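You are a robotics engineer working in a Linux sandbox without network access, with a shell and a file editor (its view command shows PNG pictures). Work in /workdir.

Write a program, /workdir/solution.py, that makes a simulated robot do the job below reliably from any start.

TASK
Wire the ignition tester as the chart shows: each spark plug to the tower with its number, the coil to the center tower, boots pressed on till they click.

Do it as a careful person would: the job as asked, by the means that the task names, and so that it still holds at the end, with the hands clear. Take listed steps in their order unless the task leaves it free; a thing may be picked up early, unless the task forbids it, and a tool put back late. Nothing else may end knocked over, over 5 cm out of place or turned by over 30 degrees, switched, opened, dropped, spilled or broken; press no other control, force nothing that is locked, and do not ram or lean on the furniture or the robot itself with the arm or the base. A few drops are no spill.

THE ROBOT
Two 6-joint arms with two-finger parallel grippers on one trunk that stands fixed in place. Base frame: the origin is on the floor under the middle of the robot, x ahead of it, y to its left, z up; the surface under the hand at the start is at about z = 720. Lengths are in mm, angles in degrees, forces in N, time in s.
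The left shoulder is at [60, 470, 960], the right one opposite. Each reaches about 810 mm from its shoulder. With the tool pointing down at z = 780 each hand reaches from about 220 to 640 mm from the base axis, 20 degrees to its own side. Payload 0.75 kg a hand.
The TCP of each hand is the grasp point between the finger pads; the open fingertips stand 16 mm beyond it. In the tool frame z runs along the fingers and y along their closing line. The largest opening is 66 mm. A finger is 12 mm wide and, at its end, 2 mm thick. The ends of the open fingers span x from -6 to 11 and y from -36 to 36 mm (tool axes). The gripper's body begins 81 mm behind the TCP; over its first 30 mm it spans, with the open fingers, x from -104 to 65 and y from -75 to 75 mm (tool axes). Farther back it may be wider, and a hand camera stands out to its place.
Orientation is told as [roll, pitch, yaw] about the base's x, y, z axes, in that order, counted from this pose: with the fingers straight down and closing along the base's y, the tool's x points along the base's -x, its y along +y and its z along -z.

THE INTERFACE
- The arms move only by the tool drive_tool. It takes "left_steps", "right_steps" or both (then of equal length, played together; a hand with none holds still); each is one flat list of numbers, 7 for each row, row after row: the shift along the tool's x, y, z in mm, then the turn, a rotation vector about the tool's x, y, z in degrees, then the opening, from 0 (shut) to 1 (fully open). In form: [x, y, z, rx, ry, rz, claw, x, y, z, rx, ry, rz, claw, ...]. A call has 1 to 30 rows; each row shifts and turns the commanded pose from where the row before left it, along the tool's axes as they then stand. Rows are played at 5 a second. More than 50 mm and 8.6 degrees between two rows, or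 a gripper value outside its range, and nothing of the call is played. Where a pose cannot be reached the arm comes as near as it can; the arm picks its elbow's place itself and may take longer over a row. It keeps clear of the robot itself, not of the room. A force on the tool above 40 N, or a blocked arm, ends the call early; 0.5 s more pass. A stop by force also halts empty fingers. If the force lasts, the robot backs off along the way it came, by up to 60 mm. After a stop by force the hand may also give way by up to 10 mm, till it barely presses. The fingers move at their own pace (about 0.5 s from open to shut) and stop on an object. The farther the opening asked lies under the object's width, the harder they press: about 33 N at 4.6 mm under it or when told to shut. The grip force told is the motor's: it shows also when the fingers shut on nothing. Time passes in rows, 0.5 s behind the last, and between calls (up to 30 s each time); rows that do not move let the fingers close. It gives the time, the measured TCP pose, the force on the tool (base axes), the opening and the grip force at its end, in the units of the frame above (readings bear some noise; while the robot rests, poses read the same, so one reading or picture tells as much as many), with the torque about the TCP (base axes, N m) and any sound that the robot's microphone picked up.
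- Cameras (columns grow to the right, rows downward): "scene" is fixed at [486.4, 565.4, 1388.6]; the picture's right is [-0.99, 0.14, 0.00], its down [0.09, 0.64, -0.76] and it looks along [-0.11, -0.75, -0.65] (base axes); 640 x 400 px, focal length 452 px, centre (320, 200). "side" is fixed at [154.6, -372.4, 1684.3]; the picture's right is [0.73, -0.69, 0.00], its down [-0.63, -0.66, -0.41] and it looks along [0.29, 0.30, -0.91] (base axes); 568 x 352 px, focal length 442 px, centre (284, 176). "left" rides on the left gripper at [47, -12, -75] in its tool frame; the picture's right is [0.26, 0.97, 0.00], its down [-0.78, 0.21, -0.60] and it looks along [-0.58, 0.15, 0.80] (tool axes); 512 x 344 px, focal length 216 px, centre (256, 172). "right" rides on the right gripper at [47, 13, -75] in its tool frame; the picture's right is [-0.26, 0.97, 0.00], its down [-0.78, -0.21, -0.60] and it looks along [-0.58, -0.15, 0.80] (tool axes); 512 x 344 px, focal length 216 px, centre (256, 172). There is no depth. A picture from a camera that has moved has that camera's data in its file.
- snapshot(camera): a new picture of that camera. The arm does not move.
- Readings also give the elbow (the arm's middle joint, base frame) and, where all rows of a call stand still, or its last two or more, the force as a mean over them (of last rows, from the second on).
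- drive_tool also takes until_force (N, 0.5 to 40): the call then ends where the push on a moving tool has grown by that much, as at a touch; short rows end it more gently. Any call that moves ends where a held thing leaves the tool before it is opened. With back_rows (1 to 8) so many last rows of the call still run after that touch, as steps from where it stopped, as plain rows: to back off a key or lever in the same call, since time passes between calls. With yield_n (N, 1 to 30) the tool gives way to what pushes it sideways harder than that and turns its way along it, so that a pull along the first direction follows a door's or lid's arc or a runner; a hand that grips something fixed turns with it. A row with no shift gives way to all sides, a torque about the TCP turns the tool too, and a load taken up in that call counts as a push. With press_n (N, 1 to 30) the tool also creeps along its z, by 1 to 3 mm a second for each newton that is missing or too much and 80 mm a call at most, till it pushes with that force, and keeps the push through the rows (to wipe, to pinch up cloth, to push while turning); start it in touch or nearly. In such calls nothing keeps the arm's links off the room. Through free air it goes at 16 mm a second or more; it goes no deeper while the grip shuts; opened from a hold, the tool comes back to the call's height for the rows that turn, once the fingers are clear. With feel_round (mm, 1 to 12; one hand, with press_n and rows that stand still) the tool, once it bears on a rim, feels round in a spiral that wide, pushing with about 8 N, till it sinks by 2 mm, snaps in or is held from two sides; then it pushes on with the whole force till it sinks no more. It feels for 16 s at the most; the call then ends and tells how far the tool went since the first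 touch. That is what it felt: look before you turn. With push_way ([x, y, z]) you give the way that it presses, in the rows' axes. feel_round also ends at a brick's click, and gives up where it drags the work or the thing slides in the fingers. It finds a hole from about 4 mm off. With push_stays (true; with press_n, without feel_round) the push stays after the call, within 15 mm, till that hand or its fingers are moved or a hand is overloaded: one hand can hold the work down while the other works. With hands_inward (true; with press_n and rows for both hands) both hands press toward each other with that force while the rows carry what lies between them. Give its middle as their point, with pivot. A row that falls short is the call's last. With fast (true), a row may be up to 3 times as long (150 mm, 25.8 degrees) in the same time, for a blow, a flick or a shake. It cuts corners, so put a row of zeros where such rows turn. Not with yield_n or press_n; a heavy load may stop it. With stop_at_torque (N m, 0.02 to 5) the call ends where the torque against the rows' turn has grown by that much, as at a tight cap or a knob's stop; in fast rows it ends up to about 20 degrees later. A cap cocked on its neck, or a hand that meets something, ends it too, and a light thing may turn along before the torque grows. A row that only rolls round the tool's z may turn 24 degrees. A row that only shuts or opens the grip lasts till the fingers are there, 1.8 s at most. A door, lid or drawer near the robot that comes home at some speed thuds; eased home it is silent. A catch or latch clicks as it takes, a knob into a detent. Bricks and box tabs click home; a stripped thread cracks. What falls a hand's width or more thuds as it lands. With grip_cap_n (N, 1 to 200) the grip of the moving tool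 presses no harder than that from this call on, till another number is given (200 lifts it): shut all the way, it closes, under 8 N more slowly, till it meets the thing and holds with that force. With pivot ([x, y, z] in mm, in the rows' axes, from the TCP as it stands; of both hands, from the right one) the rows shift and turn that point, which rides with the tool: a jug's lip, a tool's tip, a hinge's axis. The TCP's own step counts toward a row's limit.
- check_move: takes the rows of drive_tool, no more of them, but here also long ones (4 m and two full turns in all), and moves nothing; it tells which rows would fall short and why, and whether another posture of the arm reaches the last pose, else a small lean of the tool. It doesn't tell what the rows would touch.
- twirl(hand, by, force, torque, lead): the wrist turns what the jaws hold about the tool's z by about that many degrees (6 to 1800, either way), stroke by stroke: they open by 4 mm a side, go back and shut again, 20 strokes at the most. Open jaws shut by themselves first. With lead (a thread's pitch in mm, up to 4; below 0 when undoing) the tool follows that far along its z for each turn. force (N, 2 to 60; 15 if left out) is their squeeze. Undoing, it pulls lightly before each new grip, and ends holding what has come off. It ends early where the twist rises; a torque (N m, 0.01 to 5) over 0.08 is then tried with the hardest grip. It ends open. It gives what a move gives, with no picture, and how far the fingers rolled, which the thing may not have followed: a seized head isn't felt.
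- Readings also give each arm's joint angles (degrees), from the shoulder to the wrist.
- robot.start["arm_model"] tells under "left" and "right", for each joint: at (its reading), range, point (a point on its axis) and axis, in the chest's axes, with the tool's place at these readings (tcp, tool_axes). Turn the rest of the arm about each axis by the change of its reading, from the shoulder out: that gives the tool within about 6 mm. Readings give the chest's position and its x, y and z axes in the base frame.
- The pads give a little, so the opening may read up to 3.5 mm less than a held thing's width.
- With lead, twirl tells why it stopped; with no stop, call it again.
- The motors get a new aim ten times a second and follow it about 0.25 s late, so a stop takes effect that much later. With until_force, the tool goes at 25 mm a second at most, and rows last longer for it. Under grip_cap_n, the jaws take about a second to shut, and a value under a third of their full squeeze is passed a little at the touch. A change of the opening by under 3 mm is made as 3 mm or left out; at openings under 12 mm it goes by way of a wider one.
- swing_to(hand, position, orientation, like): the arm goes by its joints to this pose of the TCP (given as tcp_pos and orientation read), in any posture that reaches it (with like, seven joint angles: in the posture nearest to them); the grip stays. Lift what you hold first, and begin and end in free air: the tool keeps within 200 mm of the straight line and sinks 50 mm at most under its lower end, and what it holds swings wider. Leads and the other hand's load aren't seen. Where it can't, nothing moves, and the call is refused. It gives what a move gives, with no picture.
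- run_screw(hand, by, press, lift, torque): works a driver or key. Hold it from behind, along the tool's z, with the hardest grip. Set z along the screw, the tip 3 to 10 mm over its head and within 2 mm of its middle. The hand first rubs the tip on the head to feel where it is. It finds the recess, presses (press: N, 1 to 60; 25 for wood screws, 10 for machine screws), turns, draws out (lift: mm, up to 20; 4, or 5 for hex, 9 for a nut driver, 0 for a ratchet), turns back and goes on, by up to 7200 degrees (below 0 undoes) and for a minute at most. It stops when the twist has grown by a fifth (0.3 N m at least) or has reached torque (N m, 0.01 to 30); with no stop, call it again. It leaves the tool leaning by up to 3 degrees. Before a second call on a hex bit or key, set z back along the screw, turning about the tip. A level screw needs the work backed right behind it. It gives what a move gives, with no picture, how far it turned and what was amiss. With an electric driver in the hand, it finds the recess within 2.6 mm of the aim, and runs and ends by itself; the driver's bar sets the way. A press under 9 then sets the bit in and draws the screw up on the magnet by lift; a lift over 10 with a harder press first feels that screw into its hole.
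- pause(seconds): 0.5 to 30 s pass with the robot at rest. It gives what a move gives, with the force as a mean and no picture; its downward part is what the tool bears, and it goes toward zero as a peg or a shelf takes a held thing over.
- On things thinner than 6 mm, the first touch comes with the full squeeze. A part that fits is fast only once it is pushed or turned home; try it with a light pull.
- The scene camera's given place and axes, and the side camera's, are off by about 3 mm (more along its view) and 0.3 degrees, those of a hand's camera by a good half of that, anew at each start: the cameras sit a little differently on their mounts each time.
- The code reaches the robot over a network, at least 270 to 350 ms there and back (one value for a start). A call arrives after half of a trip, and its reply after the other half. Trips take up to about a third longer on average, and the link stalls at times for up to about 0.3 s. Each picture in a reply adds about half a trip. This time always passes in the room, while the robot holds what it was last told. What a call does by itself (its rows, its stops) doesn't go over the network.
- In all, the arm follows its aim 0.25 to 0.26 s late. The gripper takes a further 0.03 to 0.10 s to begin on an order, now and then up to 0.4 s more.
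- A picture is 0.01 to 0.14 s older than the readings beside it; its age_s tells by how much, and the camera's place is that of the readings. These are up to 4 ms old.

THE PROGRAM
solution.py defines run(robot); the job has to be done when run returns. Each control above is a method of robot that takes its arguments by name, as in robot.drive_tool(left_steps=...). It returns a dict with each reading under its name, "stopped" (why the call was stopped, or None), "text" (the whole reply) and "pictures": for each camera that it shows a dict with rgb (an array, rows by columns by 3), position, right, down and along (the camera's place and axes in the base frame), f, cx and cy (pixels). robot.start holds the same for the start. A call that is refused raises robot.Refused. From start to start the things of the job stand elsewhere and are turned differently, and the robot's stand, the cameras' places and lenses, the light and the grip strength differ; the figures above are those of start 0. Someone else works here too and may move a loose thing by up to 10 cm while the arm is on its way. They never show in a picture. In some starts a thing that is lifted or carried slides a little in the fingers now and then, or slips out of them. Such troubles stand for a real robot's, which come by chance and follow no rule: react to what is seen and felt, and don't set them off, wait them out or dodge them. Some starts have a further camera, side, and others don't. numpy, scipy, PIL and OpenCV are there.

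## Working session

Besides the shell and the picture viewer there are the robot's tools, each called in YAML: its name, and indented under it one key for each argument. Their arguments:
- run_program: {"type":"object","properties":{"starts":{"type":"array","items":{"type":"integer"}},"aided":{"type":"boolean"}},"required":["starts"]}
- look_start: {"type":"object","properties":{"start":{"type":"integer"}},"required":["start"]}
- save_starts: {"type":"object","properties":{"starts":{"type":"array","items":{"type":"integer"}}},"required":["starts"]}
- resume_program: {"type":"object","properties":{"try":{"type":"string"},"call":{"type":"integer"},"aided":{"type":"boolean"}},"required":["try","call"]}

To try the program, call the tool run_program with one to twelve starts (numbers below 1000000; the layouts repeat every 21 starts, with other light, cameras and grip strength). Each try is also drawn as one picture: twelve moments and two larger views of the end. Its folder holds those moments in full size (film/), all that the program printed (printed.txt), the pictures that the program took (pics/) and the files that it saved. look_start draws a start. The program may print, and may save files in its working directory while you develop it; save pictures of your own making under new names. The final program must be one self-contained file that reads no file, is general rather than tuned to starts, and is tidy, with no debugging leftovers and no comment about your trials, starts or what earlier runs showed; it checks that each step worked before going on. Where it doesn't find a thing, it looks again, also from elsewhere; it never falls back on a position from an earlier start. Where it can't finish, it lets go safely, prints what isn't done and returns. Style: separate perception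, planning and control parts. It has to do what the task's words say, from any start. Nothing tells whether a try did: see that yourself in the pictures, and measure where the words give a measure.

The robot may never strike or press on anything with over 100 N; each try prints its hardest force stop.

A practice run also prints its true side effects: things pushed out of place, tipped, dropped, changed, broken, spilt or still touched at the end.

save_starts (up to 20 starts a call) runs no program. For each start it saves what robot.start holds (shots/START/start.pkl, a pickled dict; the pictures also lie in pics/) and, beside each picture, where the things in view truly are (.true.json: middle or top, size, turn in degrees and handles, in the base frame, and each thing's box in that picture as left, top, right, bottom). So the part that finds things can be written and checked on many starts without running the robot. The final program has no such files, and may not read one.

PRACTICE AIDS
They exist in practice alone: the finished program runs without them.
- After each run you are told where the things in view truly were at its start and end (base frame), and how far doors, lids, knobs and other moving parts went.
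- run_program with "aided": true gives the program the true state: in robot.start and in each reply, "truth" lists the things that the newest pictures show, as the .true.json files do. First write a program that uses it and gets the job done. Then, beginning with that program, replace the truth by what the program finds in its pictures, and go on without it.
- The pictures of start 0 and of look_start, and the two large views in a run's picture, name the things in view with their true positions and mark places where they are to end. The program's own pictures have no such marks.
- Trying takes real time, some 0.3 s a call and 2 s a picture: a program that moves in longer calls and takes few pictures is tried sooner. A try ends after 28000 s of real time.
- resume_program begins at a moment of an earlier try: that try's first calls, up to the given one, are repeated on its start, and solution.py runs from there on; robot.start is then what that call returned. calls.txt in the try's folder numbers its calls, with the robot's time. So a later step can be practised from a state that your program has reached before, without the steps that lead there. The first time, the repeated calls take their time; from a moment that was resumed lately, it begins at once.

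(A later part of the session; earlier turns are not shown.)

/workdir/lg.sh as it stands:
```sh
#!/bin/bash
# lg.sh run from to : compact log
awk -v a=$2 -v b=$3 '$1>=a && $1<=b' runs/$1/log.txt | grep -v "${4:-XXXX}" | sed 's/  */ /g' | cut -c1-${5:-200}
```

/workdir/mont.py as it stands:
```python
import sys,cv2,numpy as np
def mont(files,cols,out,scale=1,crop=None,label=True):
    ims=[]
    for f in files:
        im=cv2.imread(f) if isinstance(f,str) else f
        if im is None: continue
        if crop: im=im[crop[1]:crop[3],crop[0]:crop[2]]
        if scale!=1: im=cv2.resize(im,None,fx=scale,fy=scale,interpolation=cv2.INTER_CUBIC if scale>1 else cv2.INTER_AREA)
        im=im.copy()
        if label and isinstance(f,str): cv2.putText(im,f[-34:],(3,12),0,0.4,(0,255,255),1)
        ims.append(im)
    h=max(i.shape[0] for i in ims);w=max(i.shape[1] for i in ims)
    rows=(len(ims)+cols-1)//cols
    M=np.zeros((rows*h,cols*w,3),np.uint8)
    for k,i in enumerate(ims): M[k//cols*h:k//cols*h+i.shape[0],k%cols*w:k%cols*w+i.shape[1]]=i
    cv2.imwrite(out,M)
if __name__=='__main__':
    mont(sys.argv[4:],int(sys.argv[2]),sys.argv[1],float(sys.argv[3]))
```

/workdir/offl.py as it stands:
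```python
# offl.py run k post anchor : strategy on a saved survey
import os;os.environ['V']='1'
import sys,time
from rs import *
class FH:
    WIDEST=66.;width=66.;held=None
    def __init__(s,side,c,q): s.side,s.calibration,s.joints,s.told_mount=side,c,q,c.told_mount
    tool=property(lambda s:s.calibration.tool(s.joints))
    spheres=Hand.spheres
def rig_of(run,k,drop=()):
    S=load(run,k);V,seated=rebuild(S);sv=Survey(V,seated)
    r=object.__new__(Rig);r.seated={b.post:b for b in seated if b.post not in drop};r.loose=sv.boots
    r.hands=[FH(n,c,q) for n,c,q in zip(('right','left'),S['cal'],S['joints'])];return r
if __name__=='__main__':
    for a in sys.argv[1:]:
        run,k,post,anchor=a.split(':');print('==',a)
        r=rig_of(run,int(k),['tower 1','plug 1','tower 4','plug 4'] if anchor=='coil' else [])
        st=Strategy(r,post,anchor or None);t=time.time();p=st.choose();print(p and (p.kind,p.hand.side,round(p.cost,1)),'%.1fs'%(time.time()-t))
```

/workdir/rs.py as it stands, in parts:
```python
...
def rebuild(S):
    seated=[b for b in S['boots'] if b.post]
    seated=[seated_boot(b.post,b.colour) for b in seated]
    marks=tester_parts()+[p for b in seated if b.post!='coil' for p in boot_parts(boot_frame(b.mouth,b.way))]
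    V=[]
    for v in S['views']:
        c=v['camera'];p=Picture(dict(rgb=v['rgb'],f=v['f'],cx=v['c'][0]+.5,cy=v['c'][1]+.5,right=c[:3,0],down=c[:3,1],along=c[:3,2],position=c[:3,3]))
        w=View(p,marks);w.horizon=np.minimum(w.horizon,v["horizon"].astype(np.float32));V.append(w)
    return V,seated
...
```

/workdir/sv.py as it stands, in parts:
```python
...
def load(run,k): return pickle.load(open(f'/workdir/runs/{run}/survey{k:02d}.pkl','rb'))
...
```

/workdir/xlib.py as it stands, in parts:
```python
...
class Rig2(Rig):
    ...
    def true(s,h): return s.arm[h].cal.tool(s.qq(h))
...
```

```bash
cd /workdir && export OMP_NUM_THREADS=1 OPENBLAS_NUM_THREADS=1; sed -n 8,15p rs.py; sed -i 's/w=View(p,marks)/p.camera=p.told;w=View(p,marks)/' rs.py; V=1 timeout 500 python offl.py "023_start27:2:tower 3:plug 3" "023_start58:5:center tower:coil" 2>&1 | tail -20 | cut -c1-200
```

```text
    seated=[b for b in S['boots'] if b.post]
    seated=[seated_boot(b.post,b.colour) for b in seated]
    marks=tester_parts()+[p for b in seated if b.post!='coil' for p in boot_parts(boot_frame(b.mouth,b.way))]
    V=[]
    for v in S['views']:
        c=v['camera'];p=Picture(dict(rgb=v['rgb'],f=v['f'],cx=v['c'][0]+.5,cy=v['c'][1]+.5,right=c[:3,0],down=c[:3,1],along=c[:3,2],position=c[:3,3]))
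        w=View(p,marks);w.horizon=np.minimum(w.horizon,v["horizon"].astype(np.float32));V.append(w)
    return V,seated
== 023_start27:2:tower 3:plug 3
  seatings [3.2 3.3 7.3] [3.9 2.5 4.  9.3]
  option direct right [-90.  12.  26.] 5.7 grasp 0.31 48 32.0 1 32.0 rel 2.2
  option direct left [-90.  12.  26.] 4.98 grasp 0.28 54 32.0 1 32.0 rel 2.2
('direct', 'left', np.float64(5.0)) 0.6s
== 023_start58:5:center tower:coil
  seatings [1.3 2.4 4.8 9.1] []
  option both hands left [-116.  266.    9.] 8.98 grasp 2.66 85 84.0 -1 22.0 rel 0.52
('both hands', 'left', np.float64(9.0)) 4.8s
```

run_program:
  starts: [105,106,107,108,111,113,114,118,119,120,121,125]

```text
start 105: the program ran to its end; ended at 1012 s after 545 calls; force stops 0; side effects: none; picture: runs/024_start105/film.png
truly, at the start (base frame, mm): plug lead middle [402.0, -151.0, 729.0]; lead boot middle [514.0, 40.0, 735.0], turned 138.0 degrees; lead boot middle [337.0, -363.0, 729.0], turned -12.0 degrees; plug lead middle [382.0, -42.0, 725.0]; lead boot middle [338.0, 177.0, 729.0], turned 13.0 degrees; lead boot middle [393.0, -264.0, 729.0], turned -2.0 degrees; plug lead middle [404.0, -178.0, 725.0]; lead boot middle [400.0, 46.0, 729.0], turned 1.0 degrees; lead boot middle [407.0, -402.0, 729.0], turned 0.0 degrees; plug lead middle [456.0, -110.0, 725.0]; lead boot middle [460.0, 114.0, 729.0], turned -1.0 degrees; lead boot middle [455.0, -334.0, 729.0], turned -1.0 degrees; coil lead middle [539.0, 157.0, 816.0]; lead boot middle [528.0, 92.0, 865.0], turned -91.0 degrees; lead boot middle [416.0, 189.0, 729.0], turned -92.0 degrees; green-banded pushrod middle [495.0, -544.0, 809.0], turned -91.0 degrees
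truly, at the end (base frame, mm): plug lead middle [549.0, -167.0, 932.0]; lead boot middle [557.0, -28.0, 860.0], turned -16.0 degrees; lead boot middle [521.0, -288.0, 807.0], turned -89.0 degrees; plug lead middle [528.0, -227.0, 938.0]; lead boot middle [524.0, -103.0, 860.0], turned 54.0 degrees; lead boot middle [519.0, -338.0, 806.0], turned -139.0 degrees; plug lead middle [545.0, -173.0, 947.0]; lead boot middle [556.0, -90.0, 860.0], turned 83.0 degrees; lead boot middle [522.0, -238.0, 806.0], turned -158.0 degrees; plug lead middle [510.0, -132.0, 949.0]; lead boot middle [481.0, -57.0, 860.0], turned -5.0 degrees; lead boot middle [523.0, -189.0, 806.0], turned -64.0 degrees; coil lead middle [535.0, 48.0, 892.0]; lead boot middle [528.0, 92.0, 865.0], turned -91.0 degrees; lead boot middle [525.0, -58.0, 860.0], turned -89.0 degrees; thumb screw middle [481.0, 513.0, 844.0], turned -91.0 degrees
plug 1: the fingers closed to 20 mm
plug 1: the fingers closed to 20 mm
Done: all nine boots clicked home.

start 106: the program ran to its end; ended at 1534 s after 750 calls; force stops 1, the hardest at 40 N; side effects: none; picture: runs/024_start106/film.png
truly, at the start (base frame, mm): plug lead middle [339.0, -113.0, 725.0]; lead boot middle [356.0, 111.0, 729.0], turned -5.0 degrees; lead boot middle [319.0, -336.0, 729.0], turned -6.0 degrees; plug lead middle [386.0, -108.0, 725.0]; lead boot middle [403.0, 115.0, 729.0], turned -5.0 degrees; lead boot middle [367.0, -331.0, 729.0], turned -5.0 degrees; plug lead middle [369.0, -178.0, 728.0]; lead boot middle [432.0, 37.0, 730.0], turned -28.0 degrees; lead boot middle [322.0, -397.0, 729.0], turned -11.0 degrees; plug lead middle [562.0, -120.0, 730.0]; lead boot middle [474.0, 73.0, 729.0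], turned -172.0 degrees; lead boot middle [731.0, -255.0, 729.0], turned 61.0 degrees; coil lead middle [563.0, 139.0, 816.0]; lead boot middle [548.0, 75.0, 865.0], turned -95.0 degrees; lead boot middle [442.0, 179.0, 729.0], turned -96.0 degrees; green-banded pushrod middle [477.0, -558.0, 809.0], turned -95.0 degrees
truly, at the end (base frame, mm): plug lead middle [532.0, -245.0, 938.0]; lead boot middle [533.0, -119.0, 860.0], turned 59.0 degrees; lead boot middle [514.0, -354.0, 807.0], turned -138.0 degrees; plug lead middle [553.0, -187.0, 932.0]; lead boot middle [569.0, -47.0, 860.0], turned 72.0 degrees; lead boot middle [517.0, -304.0, 806.0], turned -151.0 degrees; plug lead middle [549.0, -189.0, 948.0]; lead boot middle [564.0, -108.0, 860.0], turned 28.0 degrees; lead boot middle [522.0, -254.0, 806.0], turned -105.0 degrees; plug lead middle [627.0, -279.0, 876.0]; lead boot middle [525.0, -204.0, 806.0], turned -76.0 degrees; lead boot middle [750.0, -320.0, 748.0], turned 53.0 degrees; coil lead middle [560.0, 1.0, 914.0]; lead boot middle [548.0, 75.0, 865.0], turned -95.0 degrees; lead boot middle [536.0, -75.0, 860.0], turned 103.0 degrees; thumb screw middle [526.0, 498.0, 844.0], turned -95.0 degrees
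tower 3: the boot is stuck on the post
plug 2: the boot lies too deep for the fingers
plug 2: the fingers closed to 20 mm
center tower: the way is blocked
tower 1: the boot for it is out of reach
tower 1: the boot for it is out of reach
Not done: no boot on tower 1

start 107: the program ran to its end; ended at 874 s after 459 calls; force stops 0; side effects: none; picture: runs/024_start107/film.png
truly, at the start (base frame, mm): plug lead middle [323.0, -221.0, 725.0]; lead boot middle [345.0, 2.0, 729.0], turned -6.0 degrees; lead boot middle [298.0, -443.0, 729.0], turned -6.0 degrees; plug lead middle [363.0, -112.0, 725.0]; lead boot middle [374.0, 111.0, 729.0], turned -3.0 degrees; lead boot middle [351.0, -336.0, 729.0], turned -3.0 degrees; plug lead middle [395.0, -218.0, 725.0]; lead boot middle [417.0, 5.0, 729.0], turned -6.0 degrees; lead boot middle [374.0, -441.0, 729.0], turned -6.0 degrees; plug lead middle [441.0, -144.0, 725.0]; lead boot middle [458.0, 79.0, 729.0], turned -4.0 degrees; lead boot middle [427.0, -368.0, 729.0], turned -4.0 degrees; coil lead middle [556.0, 107.0, 816.0]; lead boot middle [541.0, 42.0, 865.0], turned -95.0 degrees; lead boot middle [435.0, 146.0, 729.0], turned -96.0 degrees; green-banded pushrod middle [468.0, -590.0, 809.0], turned -95.0 degrees
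truly, at the end (base frame, mm): plug lead middle [538.0, -229.0, 947.0]; lead boot middle [557.0, -141.0, 860.0], turned 25.0 degrees; lead boot middle [514.0, -287.0, 806.0], turned -154.0 degrees; plug lead middle [545.0, -216.0, 932.0]; lead boot middle [562.0, -79.0, 860.0], turned 63.0 degrees; lead boot middle [509.0, -337.0, 806.0], turned -154.0 degrees; plug lead middle [521.0, -275.0, 938.0]; lead boot middle [525.0, -152.0, 860.0], turned 53.0 degrees; lead boot middle [505.0, -387.0, 806.0], turned -130.0 degrees; plug lead middle [507.0, -180.0, 948.0]; lead boot middle [484.0, -104.0, 860.0], turned 51.0 degrees; lead boot middle [518.0, -237.0, 806.0], turned -175.0 degrees; coil lead middle [547.0, -6.0, 899.0]; lead boot middle [541.0, 42.0, 865.0], turned -95.0 degrees; lead boot middle [528.0, -107.0, 860.0], turned -104.0 degrees; thumb screw middle [520.0, 465.0, 844.0], turned -95.0 degrees
Done: all nine boots clicked home.

start 108: the program ran to its end; ended at 888 s after 469 calls; force stops 0; side effects: none; picture: runs/024_start108/film.png
truly, at the start (base frame, mm): plug lead middle [324.0, -56.0, 725.0]; lead boot middle [321.0, 168.0, 729.0], turned 1.0 degrees; lead boot middle [325.0, -280.0, 729.0], turned 1.0 degrees; plug lead middle [372.0, -65.0, 725.0]; lead boot middle [366.0, 159.0, 729.0], turned 1.0 degrees; lead boot middle [374.0, -289.0, 729.0], turned 1.0 degrees; plug lead middle [404.0, -119.0, 725.0]; lead boot middle [400.0, 105.0, 729.0], turned 1.0 degrees; lead boot middle [408.0, -343.0, 729.0], turned 1.0 degrees; plug lead middle [442.0, -67.0, 725.0]; lead boot middle [438.0, 157.0, 729.0], turned 1.0 degrees; lead boot middle [448.0, -291.0, 729.0], turned 1.0 degrees; coil lead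 middle [524.0, 199.0, 816.0]; lead boot middle [515.0, 133.0, 865.0], turned -89.0 degrees; lead boot middle [399.0, 226.0, 729.0], turned -90.0 degrees; green-banded pushrod middle [506.0, -504.0, 809.0], turned -89.0 degrees
truly, at the end (base frame, mm): plug lead middle [529.0, -186.0, 937.0]; lead boot middle [519.0, -61.0, 860.0], turned 80.0 degrees; lead boot middle [522.0, -297.0, 806.0], turned -136.0 degrees; plug lead middle [544.0, -121.0, 933.0]; lead boot middle [548.0, 14.0, 860.0], turned 76.0 degrees; lead boot middle [522.0, -247.0, 808.0], turned -132.0 degrees; plug lead middle [539.0, -131.0, 947.0]; lead boot middle [549.0, -48.0, 860.0], turned 86.0 degrees; lead boot middle [521.0, -197.0, 806.0], turned -153.0 degrees; plug lead middle [504.0, -90.0, 948.0]; lead boot middle [474.0, -18.0, 860.0], turned 65.0 degrees; lead boot middle [520.0, -147.0, 806.0], turned -167.0 degrees; coil lead middle [522.0, 90.0, 890.0]; lead boot middle [515.0, 133.0, 865.0], turned -89.0 degrees; lead boot middle [518.0, -17.0, 860.0], turned -87.0 degrees; thumb screw middle [452.0, 552.0, 844.0], turned -89.0 degrees
tower 1: the boot is not where it was
Done: all nine boots clicked home.

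start 111: the program ran to its end; ended at 902 s after 479 calls; force stops 0; side effects: none; picture: runs/024_start111/film.png
truly, at the start (base frame, mm): plug lead middle [311.0, -152.0, 725.0]; lead boot middle [344.0, 69.0, 729.0], turned -9.0 degrees; lead boot middle [275.0, -373.0, 729.0], turned -9.0 degrees; plug lead middle [367.0, -114.0, 725.0]; lead boot middle [398.0, 108.0, 729.0], turned -8.0 degrees; lead boot middle [333.0, -336.0, 729.0], turned -8.0 degrees; plug lead middle [384.0, -217.0, 725.0]; lead boot middle [408.0, 6.0, 729.0], turned -6.0 degrees; lead boot middle [361.0, -439.0, 729.0], turned -6.0 degrees; plug lead middle [430.0, 1.0, 727.0]; lead boot middle [469.0, 221.0, 731.0], turned -25.0 degrees; lead boot middle [406.0, -222.0, 729.0], turned -4.0 degrees; coil lead middle [544.0, 120.0, 816.0]; lead boot middle [528.0, 55.0, 865.0], turned -96.0 degrees; lead boot middle [425.0, 163.0, 729.0], turned -98.0 degrees; green-banded pushrod middle [436.0, -575.0, 809.0], turned -96.0 degrees
truly, at the end (base frame, mm): plug lead middle [499.0, -262.0, 937.0]; lead boot middle [506.0, -137.0, 860.0], turned 102.0 degrees; lead boot middle [479.0, -372.0, 806.0], turned -144.0 degrees; plug lead middle [519.0, -210.0, 947.0]; lead boot middle [538.0, -128.0, 860.0], turned 56.0 degrees; lead boot middle [491.0, -273.0, 806.0], turned -144.0 degrees; plug lead middle [489.0, -163.0, 948.0]; lead boot middle [467.0, -89.0, 860.0], turned 43.0 degrees; lead boot middle [496.0, -223.0, 806.0], turned -144.0 degrees; plug lead middle [525.0, -203.0, 932.0]; lead boot middle [545.0, -66.0, 860.0], turned 20.0 degrees; lead boot middle [485.0, -322.0, 807.0], turned -136.0 degrees; coil lead middle [535.0, -4.0,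 901.0]; lead boot middle [528.0, 55.0, 865.0], turned -96.0 degrees; lead boot middle [511.0, -94.0, 860.0], turned 42.0 degrees; thumb screw middle [519.0, 479.0, 844.0], turned -96.0 degrees
Done: all nine boots clicked home.

start 113: the program ran to its end; ended at 822 s after 446 calls; force stops 1, the hardest at 40 N; side effects: none; picture: runs/024_start113/film.png
truly, at the start (base frame, mm): plug lead middle [337.0, -100.0, 725.0]; lead boot middle [307.0, 122.0, 729.0], turned 7.0 degrees; lead boot middle [364.0, -322.0, 729.0], turned 7.0 degrees; plug lead middle [376.0, -8.0, 725.0]; lead boot middle [346.0, 214.0, 729.0], turned 7.0 degrees; lead boot middle [404.0, -230.0, 729.0], turned 7.0 degrees; plug lead middle [418.0, -79.0, 725.0]; lead boot middle [392.0, 143.0, 729.0], turned 7.0 degrees; lead boot middle [443.0, -302.0, 729.0], turned 7.0 degrees; plug lead middle [433.0, -8.0, 725.0]; lead boot middle [400.0, 214.0, 729.0], turned 9.0 degrees; lead boot middle [468.0, -229.0, 729.0], turned 9.0 degrees; coil lead middle [504.0, 262.0, 816.0]; lead boot middle [503.0, 196.0, 865.0], turned -83.0 degrees; lead boot middle [378.0, 276.0, 729.0], turned -84.0 degrees; solid lifter middle [427.0, -476.0, 763.0], turned -83.0 degrees
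truly, at the end (base frame, mm): plug lead middle [554.0, -67.0, 947.0]; lead boot middle [556.0, 20.0, 860.0], turned 143.0 degrees; lead boot middle [543.0, -132.0, 808.0], turned -178.0 degrees; plug lead middle [558.0, -56.0, 933.0]; lead boot middle [548.0, 81.0, 860.0], turned 78.0 degrees; lead boot middle [549.0, -181.0, 809.0], turned -151.0 degrees; plug lead middle [547.0, -118.0, 937.0]; lead boot middle [526.0, 3.0, 860.0], turned 79.0 degrees; lead boot middle [555.0, -231.0, 807.0], turned -151.0 degrees; plug lead middle [514.0, -28.0, 948.0]; lead boot middle [477.0, 42.0, 860.0], turned 61.0 degrees; lead boot middle [537.0, -82.0, 806.0], turned -159.0 degrees; coil lead middle [516.0, 153.0, 893.0]; lead boot middle [503.0, 196.0, 865.0], turned -83.0 degrees; lead boot middle [521.0, 47.0, 860.0], turned -80.0 degrees; thumb screw middle [396.0, 606.0, 844.0], turned -83.0 degrees
Done: all nine boots clicked home.

start 114: the program ran to its end; ended at 800 s after 450 calls; force stops 0; side effects: none; picture: runs/024_start114/film.png
truly, at the start (base frame, mm): plug lead middle [357.0, -121.0, 725.0]; lead boot middle [356.0, 103.0, 729.0], turned 0.0 degrees; lead boot middle [355.0, -345.0, 729.0], turned 0.0 degrees; plug lead middle [390.0, -66.0, 725.0]; lead boot middle [389.0, 158.0, 729.0], turned 0.0 degrees; lead boot middle [388.0, -290.0, 729.0], turned 0.0 degrees; plug lead middle [422.0, -121.0, 725.0]; lead boot middle [422.0, 103.0, 729.0], turned 0.0 degrees; lead boot middle [421.0, -345.0, 729.0], turned 0.0 degrees; plug lead middle [439.0, -54.0, 725.0]; lead boot middle [433.0, 170.0, 729.0], turned 2.0 degrees; lead boot middle [448.0, -278.0, 729.0], turned 2.0 degrees; coil lead middle [547.0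, 194.0, 816.0]; lead boot middle [537.0, 129.0, 865.0], turned -90.0 degrees; lead boot middle [423.0, 224.0, 729.0], turned -91.0 degrees; green-banded pushrod middle [516.0, -507.0, 809.0], turned -90.0 degrees
truly, at the end (base frame, mm): plug lead middle [556.0, -138.0, 946.0]; lead boot middle [568.0, -52.0, 860.0], turned 134.0 degrees; lead boot middle [537.0, -201.0, 806.0], turned 179.0 degrees; plug lead middle [561.0, -127.0, 932.0]; lead boot middle [568.0, 10.0, 860.0], turned 57.0 degrees; lead boot middle [537.0, -251.0, 806.0], turned -133.0 degrees; plug lead middle [544.0, -187.0, 938.0]; lead boot middle [537.0, -65.0, 860.0], turned 70.0 degrees; lead boot middle [537.0, -301.0, 806.0], turned -126.0 degrees; plug lead middle [523.0, -95.0, 948.0]; lead boot middle [493.0, -21.0, 860.0], turned 32.0 degrees; lead boot middle [537.0, -151.0, 806.0], turned -146.0 degrees; coil lead middle [543.0, 87.0, 889.0]; lead boot middle [537.0, 129.0, 865.0], turned -90.0 degrees; lead boot middle [537.0, -21.0, 860.0], turned -87.0 degrees; thumb screw middle [482.0, 549.0, 844.0], turned -90.0 degrees
Done: all nine boots clicked home.

start 118: the program ran to its end; ended at 889 s after 483 calls; force stops 0; side effects: none; picture: runs/024_start118/film.png
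truly, at the start (base frame, mm): plug lead middle [317.0, -162.0, 724.0]; lead boot middle [293.0, 59.0, 715.0], turned -18.0 degrees; lead boot middle [319.0, -386.0, 729.0], turned -3.0 degrees; plug lead middle [354.0, -52.0, 725.0]; lead boot middle [348.0, 172.0, 729.0], turned 4.0 degrees; lead boot middle [353.0, -276.0, 729.0], turned 1.0 degrees; plug lead middle [386.0, -175.0, 725.0]; lead boot middle [407.0, 48.0, 729.0], turned -5.0 degrees; lead boot middle [365.0, -398.0, 729.0], turned -5.0 degrees; plug lead middle [440.0, -109.0, 725.0]; lead boot middle [460.0, 114.0, 729.0], turned -5.0 degrees; lead boot middle [423.0, -332.0, 729.0], turned -5.0 degrees; coil lead middle [556.0, 153.0, 816.0]; lead boot middle [541.0, 88.0, 865.0], turned -95.0 degrees; lead boot middle [435.0, 192.0, 729.0], turned -96.0 degrees
truly, at the end (base frame, mm): plug lead middle [547.0, -168.0, 932.0]; lead boot middle [562.0, -33.0, 860.0], turned 59.0 degrees; lead boot middle [511.0, -291.0, 806.0], turned -135.0 degrees; plug lead middle [524.0, -230.0, 938.0]; lead boot middle [526.0, -106.0, 860.0], turned 62.0 degrees; lead boot middle [507.0, -341.0, 806.0], turned -142.0 degrees; plug lead middle [542.0, -176.0, 947.0]; lead boot middle [558.0, -95.0, 860.0], turned 81.0 degrees; lead boot middle [515.0, -241.0, 806.0], turned -154.0 degrees; plug lead middle [510.0, -132.0, 948.0]; lead boot middle [485.0, -58.0, 860.0], turned 54.0 degrees; lead boot middle [519.0, -191.0, 807.0], turned -154.0 degrees; coil lead middle [544.0, 45.0, 889.0]; lead boot middle [541.0, 88.0, 865.0], turned -94.0 degrees; lead boot middle [529.0, -61.0, 860.0], turned -93.0 degrees; green-banded pushrod middle [471.0, -545.0, 809.0], turned -94.0 degrees
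plug 4: the boot is not in the fingers
Done: all nine boots clicked home.

start 119: the program ran to its end; ended at 880 s after 460 calls; force stops 0; side effects: none; picture: runs/024_start119/film.png
truly, at the start (base frame, mm): plug lead middle [342.0, -62.0, 725.0]; lead boot middle [348.0, 162.0, 729.0], turned -2.0 degrees; lead boot middle [333.0, -286.0, 729.0], turned -2.0 degrees; plug lead middle [356.0, -143.0, 725.0]; lead boot middle [368.0, 81.0, 729.0], turned -3.0 degrees; lead boot middle [341.0, -366.0, 729.0], turned -3.0 degrees; plug lead middle [399.0, -202.0, 725.0]; lead boot middle [413.0, 22.0, 729.0], turned -4.0 degrees; lead boot middle [384.0, -425.0, 729.0], turned -4.0 degrees; plug lead middle [440.0, -139.0, 725.0]; lead boot middle [460.0, 84.0, 729.0], turned -5.0 degrees; lead boot middle [422.0, -363.0, 729.0], turned -5.0 degrees; coil lead middle [555.0, 113.0, 816.0]; lead boot middle [539.0, 48.0, 865.0], turned -95.0 degrees; lead boot middle [434.0, 152.0, 729.0], turned -96.0 degrees
truly, at the end (base frame, mm): plug lead middle [523.0, -271.0, 937.0]; lead boot middle [523.0, -146.0, 860.0], turned 59.0 degrees; lead boot middle [503.0, -380.0, 806.0], turned -138.0 degrees; plug lead middle [544.0, -209.0, 931.0]; lead boot middle [560.0, -73.0, 860.0], turned 82.0 degrees; lead boot middle [507.0, -331.0, 806.0], turned -154.0 degrees; plug lead middle [539.0, -217.0, 947.0]; lead boot middle [555.0, -135.0, 860.0], turned 89.0 degrees; lead boot middle [512.0, -281.0, 806.0], turned -154.0 degrees; plug lead middle [505.0, -173.0, 947.0]; lead boot middle [483.0, -98.0, 860.0], turned 133.0 degrees; lead boot middle [516.0, -231.0, 806.0], turned -175.0 degrees; coil lead middle [535.0, -69.0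, 924.0]; lead boot middle [539.0, 48.0, 865.0], turned -98.0 degrees; lead boot middle [527.0, -102.0, 860.0], turned -99.0 degrees; green-banded pushrod middle [466.0, -584.0, 809.0], turned -95.0 degrees
Done: all nine boots clicked home.

start 120: the program ran to its end; ended at 913 s after 456 calls; force stops 0; side effects: none; picture: runs/024_start120/film.png
truly, at the start (base frame, mm): plug lead middle [363.0, -264.0, 725.0]; lead boot middle [380.0, -41.0, 729.0], turned -5.0 degrees; lead boot middle [343.0, -487.0, 729.0], turned -5.0 degrees; plug lead middle [415.0, -189.0, 725.0]; lead boot middle [428.0, 34.0, 729.0], turned -3.0 degrees; lead boot middle [401.0, -413.0, 729.0], turned -3.0 degrees; plug lead middle [442.0, -268.0, 725.0]; lead boot middle [471.0, -46.0, 729.0], turned -8.0 degrees; lead boot middle [413.0, -490.0, 729.0], turned -8.0 degrees; plug lead middle [487.0, -168.0, 725.0]; lead boot middle [517.0, 54.0, 729.0], turned -7.0 degrees; lead boot middle [459.0, -390.0, 729.0], turned -7.0 degrees; coil lead middle [604.0, 72.0, 816.0]; lead boot middle [588.0, 7.0, 865.0], turned -95.0 degrees; lead boot middle [483.0, 112.0, 729.0], turned -96.0 degrees; solid lifter middle [373.0, -633.0, 763.0], turned -95.0 degrees
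truly, at the end (base frame, mm): plug lead middle [593.0, -250.0, 931.0]; lead boot middle [609.0, -114.0, 860.0], turned 107.0 degrees; lead boot middle [554.0, -371.0, 807.0], turned -139.0 degrees; plug lead middle [566.0, -311.0, 938.0]; lead boot middle [571.0, -186.0, 860.0], turned 14.0 degrees; lead boot middle [550.0, -421.0, 806.0], turned -134.0 degrees; plug lead middle [588.0, -257.0, 947.0]; lead boot middle [603.0, -176.0, 860.0], turned 103.0 degrees; lead boot middle [559.0, -321.0, 806.0], turned -162.0 degrees; plug lead middle [555.0, -213.0, 948.0]; lead boot middle [531.0, -138.0, 860.0], turned 25.0 degrees; lead boot middle [563.0, -272.0, 806.0], turned -159.0 degrees; coil lead middle [582.0, -68.0, 883.0]; lead boot middle [588.0, 7.0, 865.0], turned -95.0 degrees; lead boot middle [575.0, -142.0, 860.0], turned 4.0 degrees; thumb screw middle [570.0, 431.0, 844.0], turned -95.0 degrees
Done: all nine boots clicked home.

start 121: the program ran to its end; ended at 858 s after 472 calls; force stops 0; side effects: none; picture: runs/024_start121/film.png
truly, at the start (base frame, mm): plug lead middle [378.0, -273.0, 725.0]; lead boot middle [389.0, -49.0, 729.0], turned -3.0 degrees; lead boot middle [365.0, -497.0, 729.0], turned -3.0 degrees; plug lead middle [425.0, -190.0, 725.0]; lead boot middle [429.0, 34.0, 729.0], turned -1.0 degrees; lead boot middle [419.0, -414.0, 729.0], turned -1.0 degrees; plug lead middle [459.0, -263.0, 725.0]; lead boot middle [460.0, -39.0, 729.0], turned 0.0 degrees; lead boot middle [456.0, -487.0, 729.0], turned -1.0 degrees; plug lead middle [483.0, -186.0, 725.0]; lead boot middle [482.0, 38.0, 729.0], turned -1.0 degrees; lead boot middle [493.0, -410.0, 729.0], turned 3.0 degrees; coil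 lead middle [587.0, 67.0, 816.0]; lead boot middle [576.0, 2.0, 865.0], turned -91.0 degrees; lead boot middle [465.0, 99.0, 729.0], turned -93.0 degrees; green-banded pushrod middle [542.0, -634.0, 809.0], turned -91.0 degrees
truly, at the end (base frame, mm): plug lead middle [595.0, -256.0, 932.0]; lead boot middle [605.0, -118.0, 860.0], turned 92.0 degrees; lead boot middle [568.0, -378.0, 806.0], turned -131.0 degrees; plug lead middle [590.0, -264.0, 947.0]; lead boot middle [603.0, -180.0, 860.0], turned 55.0 degrees; lead boot middle [569.0, -328.0, 806.0], turned -139.0 degrees; plug lead middle [576.0, -315.0, 937.0]; lead boot middle [572.0, -192.0, 860.0], turned 70.0 degrees; lead boot middle [566.0, -428.0, 806.0], turned -131.0 degrees; plug lead middle [556.0, -220.0, 948.0]; lead boot middle [529.0, -147.0, 860.0], turned 84.0 degrees; lead boot middle [570.0, -278.0, 806.0], turned -172.0 degrees; coil lead middle [591.0, -66.0, 907.0]; lead boot middle [576.0, 2.0, 865.0], turned -91.0 degrees; lead boot middle [572.0, -148.0, 860.0], turned 72.0 degrees; thumb screw middle [530.0, 423.0, 844.0], turned -91.0 degrees
Done: all nine boots clicked home.

start 125: the program ran to its end; ended at 797 s after 442 calls; force stops 0; side effects: none; picture: runs/024_start125/film.png
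truly, at the start (base frame, mm): plug lead middle [298.0, -215.0, 725.0]; lead boot middle [325.0, 8.0, 729.0], turned -7.0 degrees; lead boot middle [269.0, -437.0, 729.0], turned -7.0 degrees; plug lead middle [346.0, -77.0, 725.0]; lead boot middle [365.0, 146.0, 729.0], turned -5.0 degrees; lead boot middle [323.0, -300.0, 729.0], turned -5.0 degrees; plug lead middle [363.0, -172.0, 725.0]; lead boot middle [401.0, 49.0, 729.0], turned -10.0 degrees; lead boot middle [326.0, -393.0, 729.0], turned -10.0 degrees; plug lead middle [422.0, -155.0, 725.0]; lead boot middle [458.0, 66.0, 729.0], turned -9.0 degrees; lead boot middle [388.0, -376.0, 729.0], turned -9.0 degrees; coil lead middle [542.0, 114.0, 816.0]; lead boot middle [525.0, 50.0, 865.0], turned -97.0 degrees; lead boot middle [423.0, 158.0, 729.0], turned -98.0 degrees; wiring chart middle [662.0, -288.0, 853.0], turned -100.0 degrees
truly, at the end (base frame, mm): plug lead middle [517.0, -214.0, 947.0]; lead boot middle [535.0, -133.0, 860.0], turned 125.0 degrees; lead boot middle [487.0, -278.0, 807.0], turned -144.0 degrees; plug lead middle [498.0, -266.0, 938.0]; lead boot middle [502.0, -143.0, 860.0], turned 78.0 degrees; lead boot middle [475.0, -377.0, 808.0], turned -144.0 degrees; plug lead middle [522.0, -207.0, 931.0]; lead boot middle [542.0, -72.0, 860.0], turned 33.0 degrees; lead boot middle [481.0, -327.0, 806.0], turned -141.0 degrees; plug lead middle [486.0, -170.0, 948.0]; lead boot middle [464.0, -94.0, 860.0], turned 38.0 degrees; lead boot middle [492.0, -228.0, 806.0], turned -148.0 degrees; coil lead middle [527.0, 7.0, 890.0]; lead boot middle [525.0, 50.0, 865.0], turned -97.0 degrees; lead boot middle [507.0, -98.0, 860.0], turned -99.0 degrees; thumb screw middle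 [518.0, 474.0, 844.0], turned -97.0 degrees
Done: all nine boots clicked home.
```

```bash
cd /workdir; ls runs/024_start106/pics | head -12; python - <<'EOF'
from mont import mont
import glob
fs=sorted(glob.glob('/workdir/runs/024_start106/pics/*.png'),key=lambda f:int(f.split('/')[-1].split('_')[0]))
mont(fs[:12],3,'v/m.png',1.0)
EOF
./lg.sh 024_start106 20 45 "look \|path" 150
```

```text
000_left.json
000_left.png
000_right.json
000_right.png
000_scene.json
000_scene.png
000_side.json
000_side.png
001_right.json
001_right.png
002_left.json
002_left.png
35 boot 0 coil b [ 0. 150. 145.] [ -0. -0. -10.] 1.0 mate 1 16.38 0.81
35 boot 1 b [-112. 245. 9.] [-10. 0.1 0. ] 0.94 mate 0 16.38 0.81
35 boot 2 y [-194. -279. 13.] [-0.1 -9.9 -1.6] 0.93 mate 4 11.42 0.97
35 boot 3 y [-74. 144. 9.] [-2. 9.8 -0. ] 0.91 mate 9 10.19 0.77
35 boot 4 y [-195. 173. 9.] [-0.1 10. -0. ] 0.88 mate 2 11.42 0.97
35 boot 5 y [-187. -339. 9.] [-1. -9.9 -0. ] 0.88 mate 8 7.18 0.96
35 boot 6 y [-149. 179. 9.] [ 0.4 10. -0. ] 0.87 mate 7 6.66 0.98
35 boot 7 y [-148. -269. 9.] [ 0.2 -10. -0. ] 0.86 mate 6 6.66 0.98
35 boot 8 y [-112. 104. 9.] [2.7 9.6 0. ] 0.86 mate 5 7.18 0.96
35 boot 9 y [ 212. -165. 9.] [ 9.3 -3.6 -0. ] 0.83 mate 3 10.19 0.77
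35 seatings [1.3 1.3 1.1 1. ] []
35 option direct right [-194. -279. 13.] 15.21 grasp 11.2 48 32.0 1 32.0 rel 2.73
35 option direct right [-148. -269. 9.] 4.65 grasp 0.21 60 32.0 1 32.0 rel 3.29
35 option direct right [-187. -339. 9.] 4.89 grasp 0.22 60 32.0 1 32.0 rel 3.53
35 option direct right [-74. 144. 9.] 25.08 grasp 8.59 60 32.0 1 32.0 rel 15.35
35 option direct right [-112. 104. 9.] 27.36 grasp 2.14 66 32.0 1 32.0 rel 24.18
35 option direct right [-149. 179. 9.] 28.91 grasp 0.56 54 32.0 1 32.0 rel 27.05
35 option direct right [-195. 173. 9.] 29.68 grasp 0.46 60 32.0 1 32.0 rel 28.07
35 plan plug 3 right [-148. -269. 9.] direct 4.65 [-148.4 -262.9 9. ]
```

View /workdir/v/m.png

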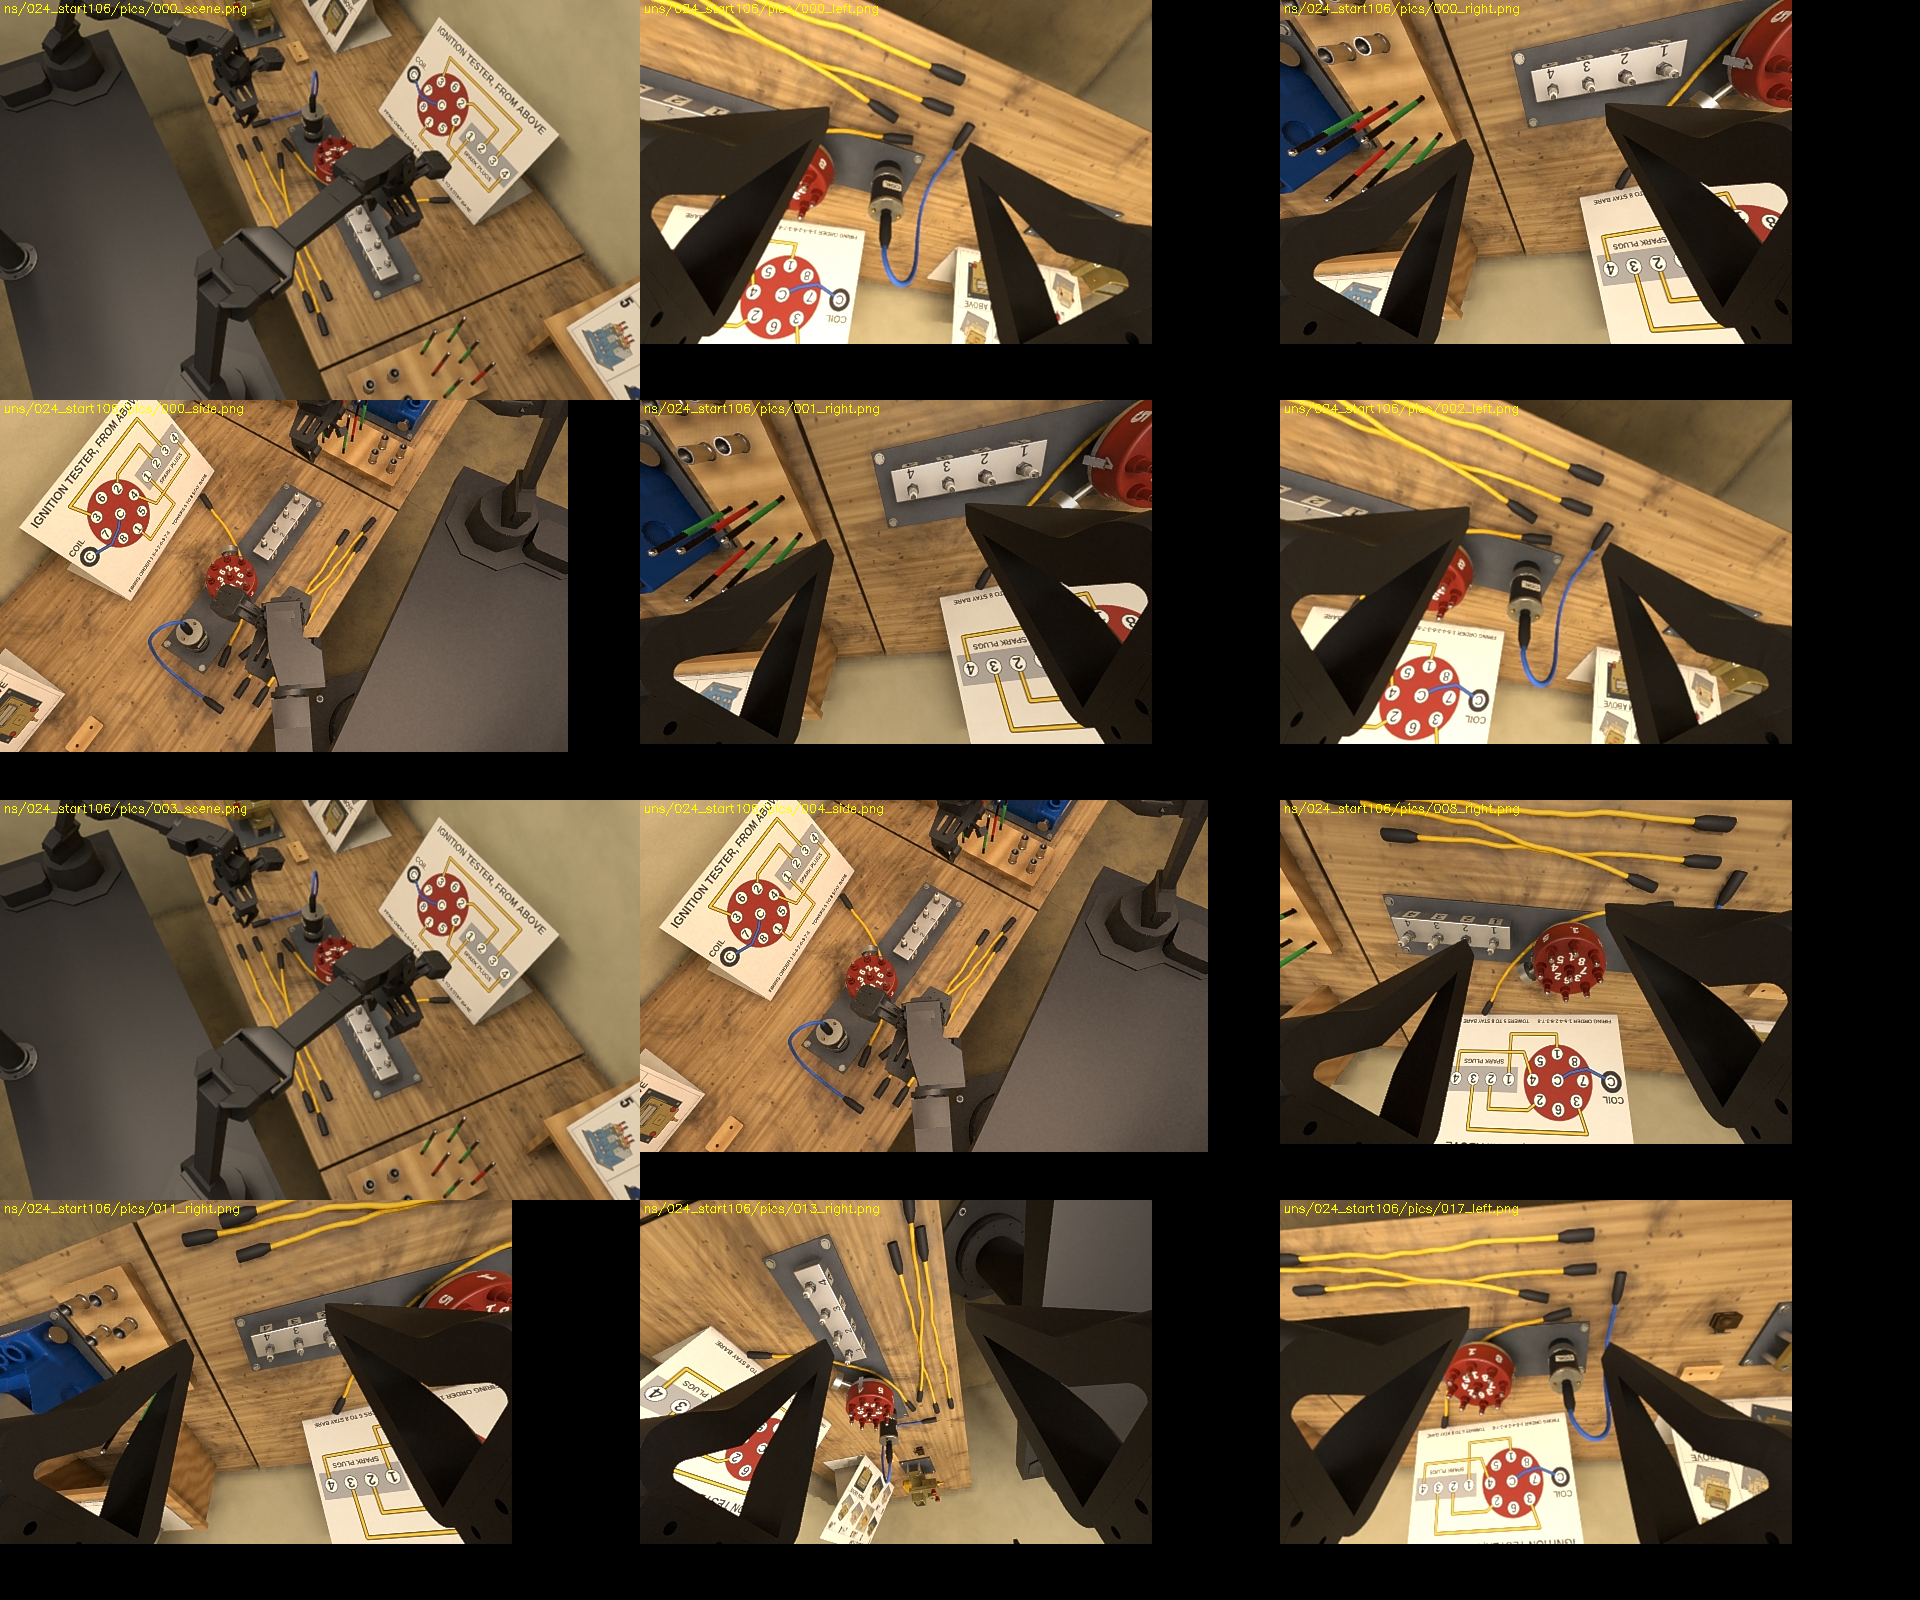

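save_starts:
  starts: [1001,1002,1003,1004,1005,1006,1007,1008,1009,1010,1011,1012,1013,1014,1015,1016,1017,1018,1019,1020]

```text
shots/1001: start.pkl, pics/000_scene.true.json, pics/000_right.true.json, pics/000_left.true.json, pics/000_side.true.json
shots/1002: start.pkl, pics/000_scene.true.json, pics/000_right.true.json, pics/000_left.true.json, pics/000_side.true.json
shots/1003: start.pkl, pics/000_scene.true.json, pics/000_right.true.json, pics/000_left.true.json, pics/000_side.true.json
shots/1004: start.pkl, pics/000_scene.true.json, pics/000_right.true.json, pics/000_left.true.json, pics/000_side.true.json
shots/1005: start.pkl, pics/000_scene.true.json, pics/000_right.true.json, pics/000_left.true.json, pics/000_side.true.json
shots/1006: start.pkl, pics/000_scene.true.json, pics/000_right.true.json, pics/000_left.true.json, pics/000_side.true.json
shots/1007: start.pkl, pics/000_scene.true.json, pics/000_right.true.json, pics/000_left.true.json, pics/000_side.true.json
shots/1008: start.pkl, pics/000_scene.true.json, pics/000_right.true.json, pics/000_left.true.json, pics/000_side.true.json
shots/1009: start.pkl, pics/000_scene.true.json, pics/000_right.true.json, pics/000_left.true.json, pics/000_side.true.json
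shots/1010: start.pkl, pics/000_scene.true.json, pics/000_right.true.json, pics/000_left.true.json, pics/000_side.true.json
shots/1011: start.pkl, pics/000_scene.true.json, pics/000_right.true.json, pics/000_left.true.json, pics/000_side.true.json
shots/1012: start.pkl, pics/000_scene.true.json, pics/000_right.true.json, pics/000_left.true.json, pics/000_side.true.json
shots/1013: start.pkl, pics/000_scene.true.json, pics/000_right.true.json, pics/000_left.true.json, pics/000_side.true.json
shots/1014: start.pkl, pics/000_scene.true.json, pics/000_right.true.json, pics/000_left.true.json, pics/000_side.true.json
shots/1015: start.pkl, pics/000_scene.true.json, pics/000_right.true.json, pics/000_left.true.json, pics/000_side.true.json
shots/1016: start.pkl, pics/000_scene.true.json, pics/000_right.true.json, pics/000_left.true.json, pics/000_side.true.json
shots/1017: start.pkl, pics/000_scene.true.json, pics/000_right.true.json, pics/000_left.true.json, pics/000_side.true.json
shots/1018: start.pkl, pics/000_scene.true.json, pics/000_right.true.json, pics/000_left.true.json, pics/000_side.true.json
shots/1019: start.pkl, pics/000_scene.true.json, pics/000_right.true.json, pics/000_left.true.json, pics/000_side.true.json
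shots/1020: start.pkl, pics/000_scene.true.json, pics/000_right.true.json, pics/000_left.true.json, pics/000_side.true.json
```

save_starts:
  starts: [2001,2002,2003,2004,2005,2006,2007,2008,2009,2010,2011,2012,2013,2014,2015,2016,2017,2018,2019,2020]

```text
shots/2001: start.pkl, pics/000_scene.true.json, pics/000_right.true.json, pics/000_left.true.json, pics/000_side.true.json
shots/2002: start.pkl, pics/000_scene.true.json, pics/000_right.true.json, pics/000_left.true.json, pics/000_side.true.json
shots/2003: start.pkl, pics/000_scene.true.json, pics/000_right.true.json, pics/000_left.true.json, pics/000_side.true.json
shots/2004: start.pkl, pics/000_scene.true.json, pics/000_right.true.json, pics/000_left.true.json, pics/000_side.true.json
shots/2005: start.pkl, pics/000_scene.true.json, pics/000_right.true.json, pics/000_left.true.json, pics/000_side.true.json
shots/2006: start.pkl, pics/000_scene.true.json, pics/000_right.true.json, pics/000_left.true.json, pics/000_side.true.json
shots/2007: start.pkl, pics/000_scene.true.json, pics/000_right.true.json, pics/000_left.true.json, pics/000_side.true.json
shots/2008: start.pkl, pics/000_scene.true.json, pics/000_right.true.json, pics/000_left.true.json, pics/000_side.true.json
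shots/2009: start.pkl, pics/000_scene.true.json, pics/000_right.true.json, pics/000_left.true.json, pics/000_side.true.json
shots/2010: start.pkl, pics/000_scene.true.json, pics/000_right.true.json, pics/000_left.true.json, pics/000_side.true.json
shots/2011: start.pkl, pics/000_scene.true.json, pics/000_right.true.json, pics/000_left.true.json, pics/000_side.true.json
shots/2012: start.pkl, pics/000_scene.true.json, pics/000_right.true.json, pics/000_left.true.json, pics/000_side.true.json
shots/2013: start.pkl, pics/000_scene.true.json, pics/000_right.true.json, pics/000_left.true.json, pics/000_side.true.json
shots/2014: start.pkl, pics/000_scene.true.json, pics/000_right.true.json, pics/000_left.true.json, pics/000_side.true.json
shots/2015: start.pkl, pics/000_scene.true.json, pics/000_right.true.json, pics/000_left.true.json, pics/000_side.true.json
shots/2016: start.pkl, pics/000_scene.true.json, pics/000_right.true.json, pics/000_left.true.json, pics/000_side.true.json
shots/2017: start.pkl, pics/000_scene.true.json, pics/000_right.true.json, pics/000_left.true.json, pics/000_side.true.json
shots/2018: start.pkl, pics/000_scene.true.json, pics/000_right.true.json, pics/000_left.true.json, pics/000_side.true.json
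shots/2019: start.pkl, pics/000_scene.true.json, pics/000_right.true.json, pics/000_left.true.json, pics/000_side.true.json
shots/2020: start.pkl, pics/000_scene.true.json, pics/000_right.true.json, pics/000_left.true.json, pics/000_side.true.json
```

save_starts:
  starts: [3001,3002,3003,3004,3005,3006,3007,3008,3009,3010,3011,3012,3013,3014,3015,3016,3017,3018,3019,3020]

```text
shots/3001: start.pkl, pics/000_scene.true.json, pics/000_right.true.json, pics/000_left.true.json, pics/000_side.true.json
shots/3002: start.pkl, pics/000_scene.true.json, pics/000_right.true.json, pics/000_left.true.json, pics/000_side.true.json
shots/3003: start.pkl, pics/000_scene.true.json, pics/000_right.true.json, pics/000_left.true.json, pics/000_side.true.json
shots/3004: start.pkl, pics/000_scene.true.json, pics/000_right.true.json, pics/000_left.true.json, pics/000_side.true.json
shots/3005: start.pkl, pics/000_scene.true.json, pics/000_right.true.json, pics/000_left.true.json, pics/000_side.true.json
shots/3006: start.pkl, pics/000_scene.true.json, pics/000_right.true.json, pics/000_left.true.json, pics/000_side.true.json
shots/3007: start.pkl, pics/000_scene.true.json, pics/000_right.true.json, pics/000_left.true.json, pics/000_side.true.json
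shots/3008: start.pkl, pics/000_scene.true.json, pics/000_right.true.json, pics/000_left.true.json, pics/000_side.true.json
shots/3009: start.pkl, pics/000_scene.true.json, pics/000_right.true.json, pics/000_left.true.json, pics/000_side.true.json
shots/3010: start.pkl, pics/000_scene.true.json, pics/000_right.true.json, pics/000_left.true.json, pics/000_side.true.json
shots/3011: start.pkl, pics/000_scene.true.json, pics/000_right.true.json, pics/000_left.true.json, pics/000_side.true.json
shots/3012: start.pkl, pics/000_scene.true.json, pics/000_right.true.json, pics/000_left.true.json, pics/000_side.true.json
shots/3013: start.pkl, pics/000_scene.true.json, pics/000_right.true.json, pics/000_left.true.json, pics/000_side.true.json
shots/3014: start.pkl, pics/000_scene.true.json, pics/000_right.true.json, pics/000_left.true.json, pics/000_side.true.json
shots/3015: start.pkl, pics/000_scene.true.json, pics/000_right.true.json, pics/000_left.true.json, pics/000_side.true.json
shots/3016: start.pkl, pics/000_scene.true.json, pics/000_right.true.json, pics/000_left.true.json, pics/000_side.true.json
shots/3017: start.pkl, pics/000_scene.true.json, pics/000_right.true.json, pics/000_left.true.json, pics/000_side.true.json
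shots/3018: start.pkl, pics/000_scene.true.json, pics/000_right.true.json, pics/000_left.true.json, pics/000_side.true.json
shots/3019: start.pkl, pics/000_scene.true.json, pics/000_right.true.json, pics/000_left.true.json, pics/000_side.true.json
shots/3020: start.pkl, pics/000_scene.true.json, pics/000_right.true.json, pics/000_left.true.json, pics/000_side.true.json
```

```bash
cd /workdir && python -c "
import json;d=json.load(open('shots/1001/pics/000_scene.true.json'));print(type(d));print(str(d)[:900])"
```

```text
<class 'dict'>
{'time_s': 0.0, 'things': [{'name': 'plug lead', 'centre': [342.0, -62.0, 725.0], 'corners': [[347.0, 138.0, 728.0], [334.0, -262.0, 728.0], [334.0, -262.0, 728.0], [347.0, 138.0, 728.0]], 'top_z': 729.0, 'box': [246, 120, 353, 243]}, {'name': 'lead boot', 'centre': [348.0, 162.0, 729.0], 'size': [18.0, 18.0, 52.0], 'yaw': -2.0, 'tilt': 90, 'foot_top_z': [716.0, 741.0], 'box': [350, 106, 366, 124]}, {'name': 'lead boot', 'centre': [333.0, -286.0, 729.0], 'size': [18.0, 18.0, 52.0], 'yaw': -2.0, 'tilt': 90, 'foot_top_z': [716.0, 741.0], 'box': [225, 241, 249, 267]}, {'name': 'plug lead', 'centre': [356.0, -143.0, 725.0], 'corners': [[367.0, 57.0, 728.0], [343.0, -342.0, 728.0], [343.0, -342.0, 728.0], [367.0, 57.0, 728.0]], 'top_z': 729.0, 'box': [224, 144, 345, 279]}, {'name': 'lead boot', 'centre': [368.0, 81.0, 729.0], 'size': [18.0, 18.0, 52.0], 'yaw': -3.0, 'tilt': 90, 'foot_top_z': 
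```

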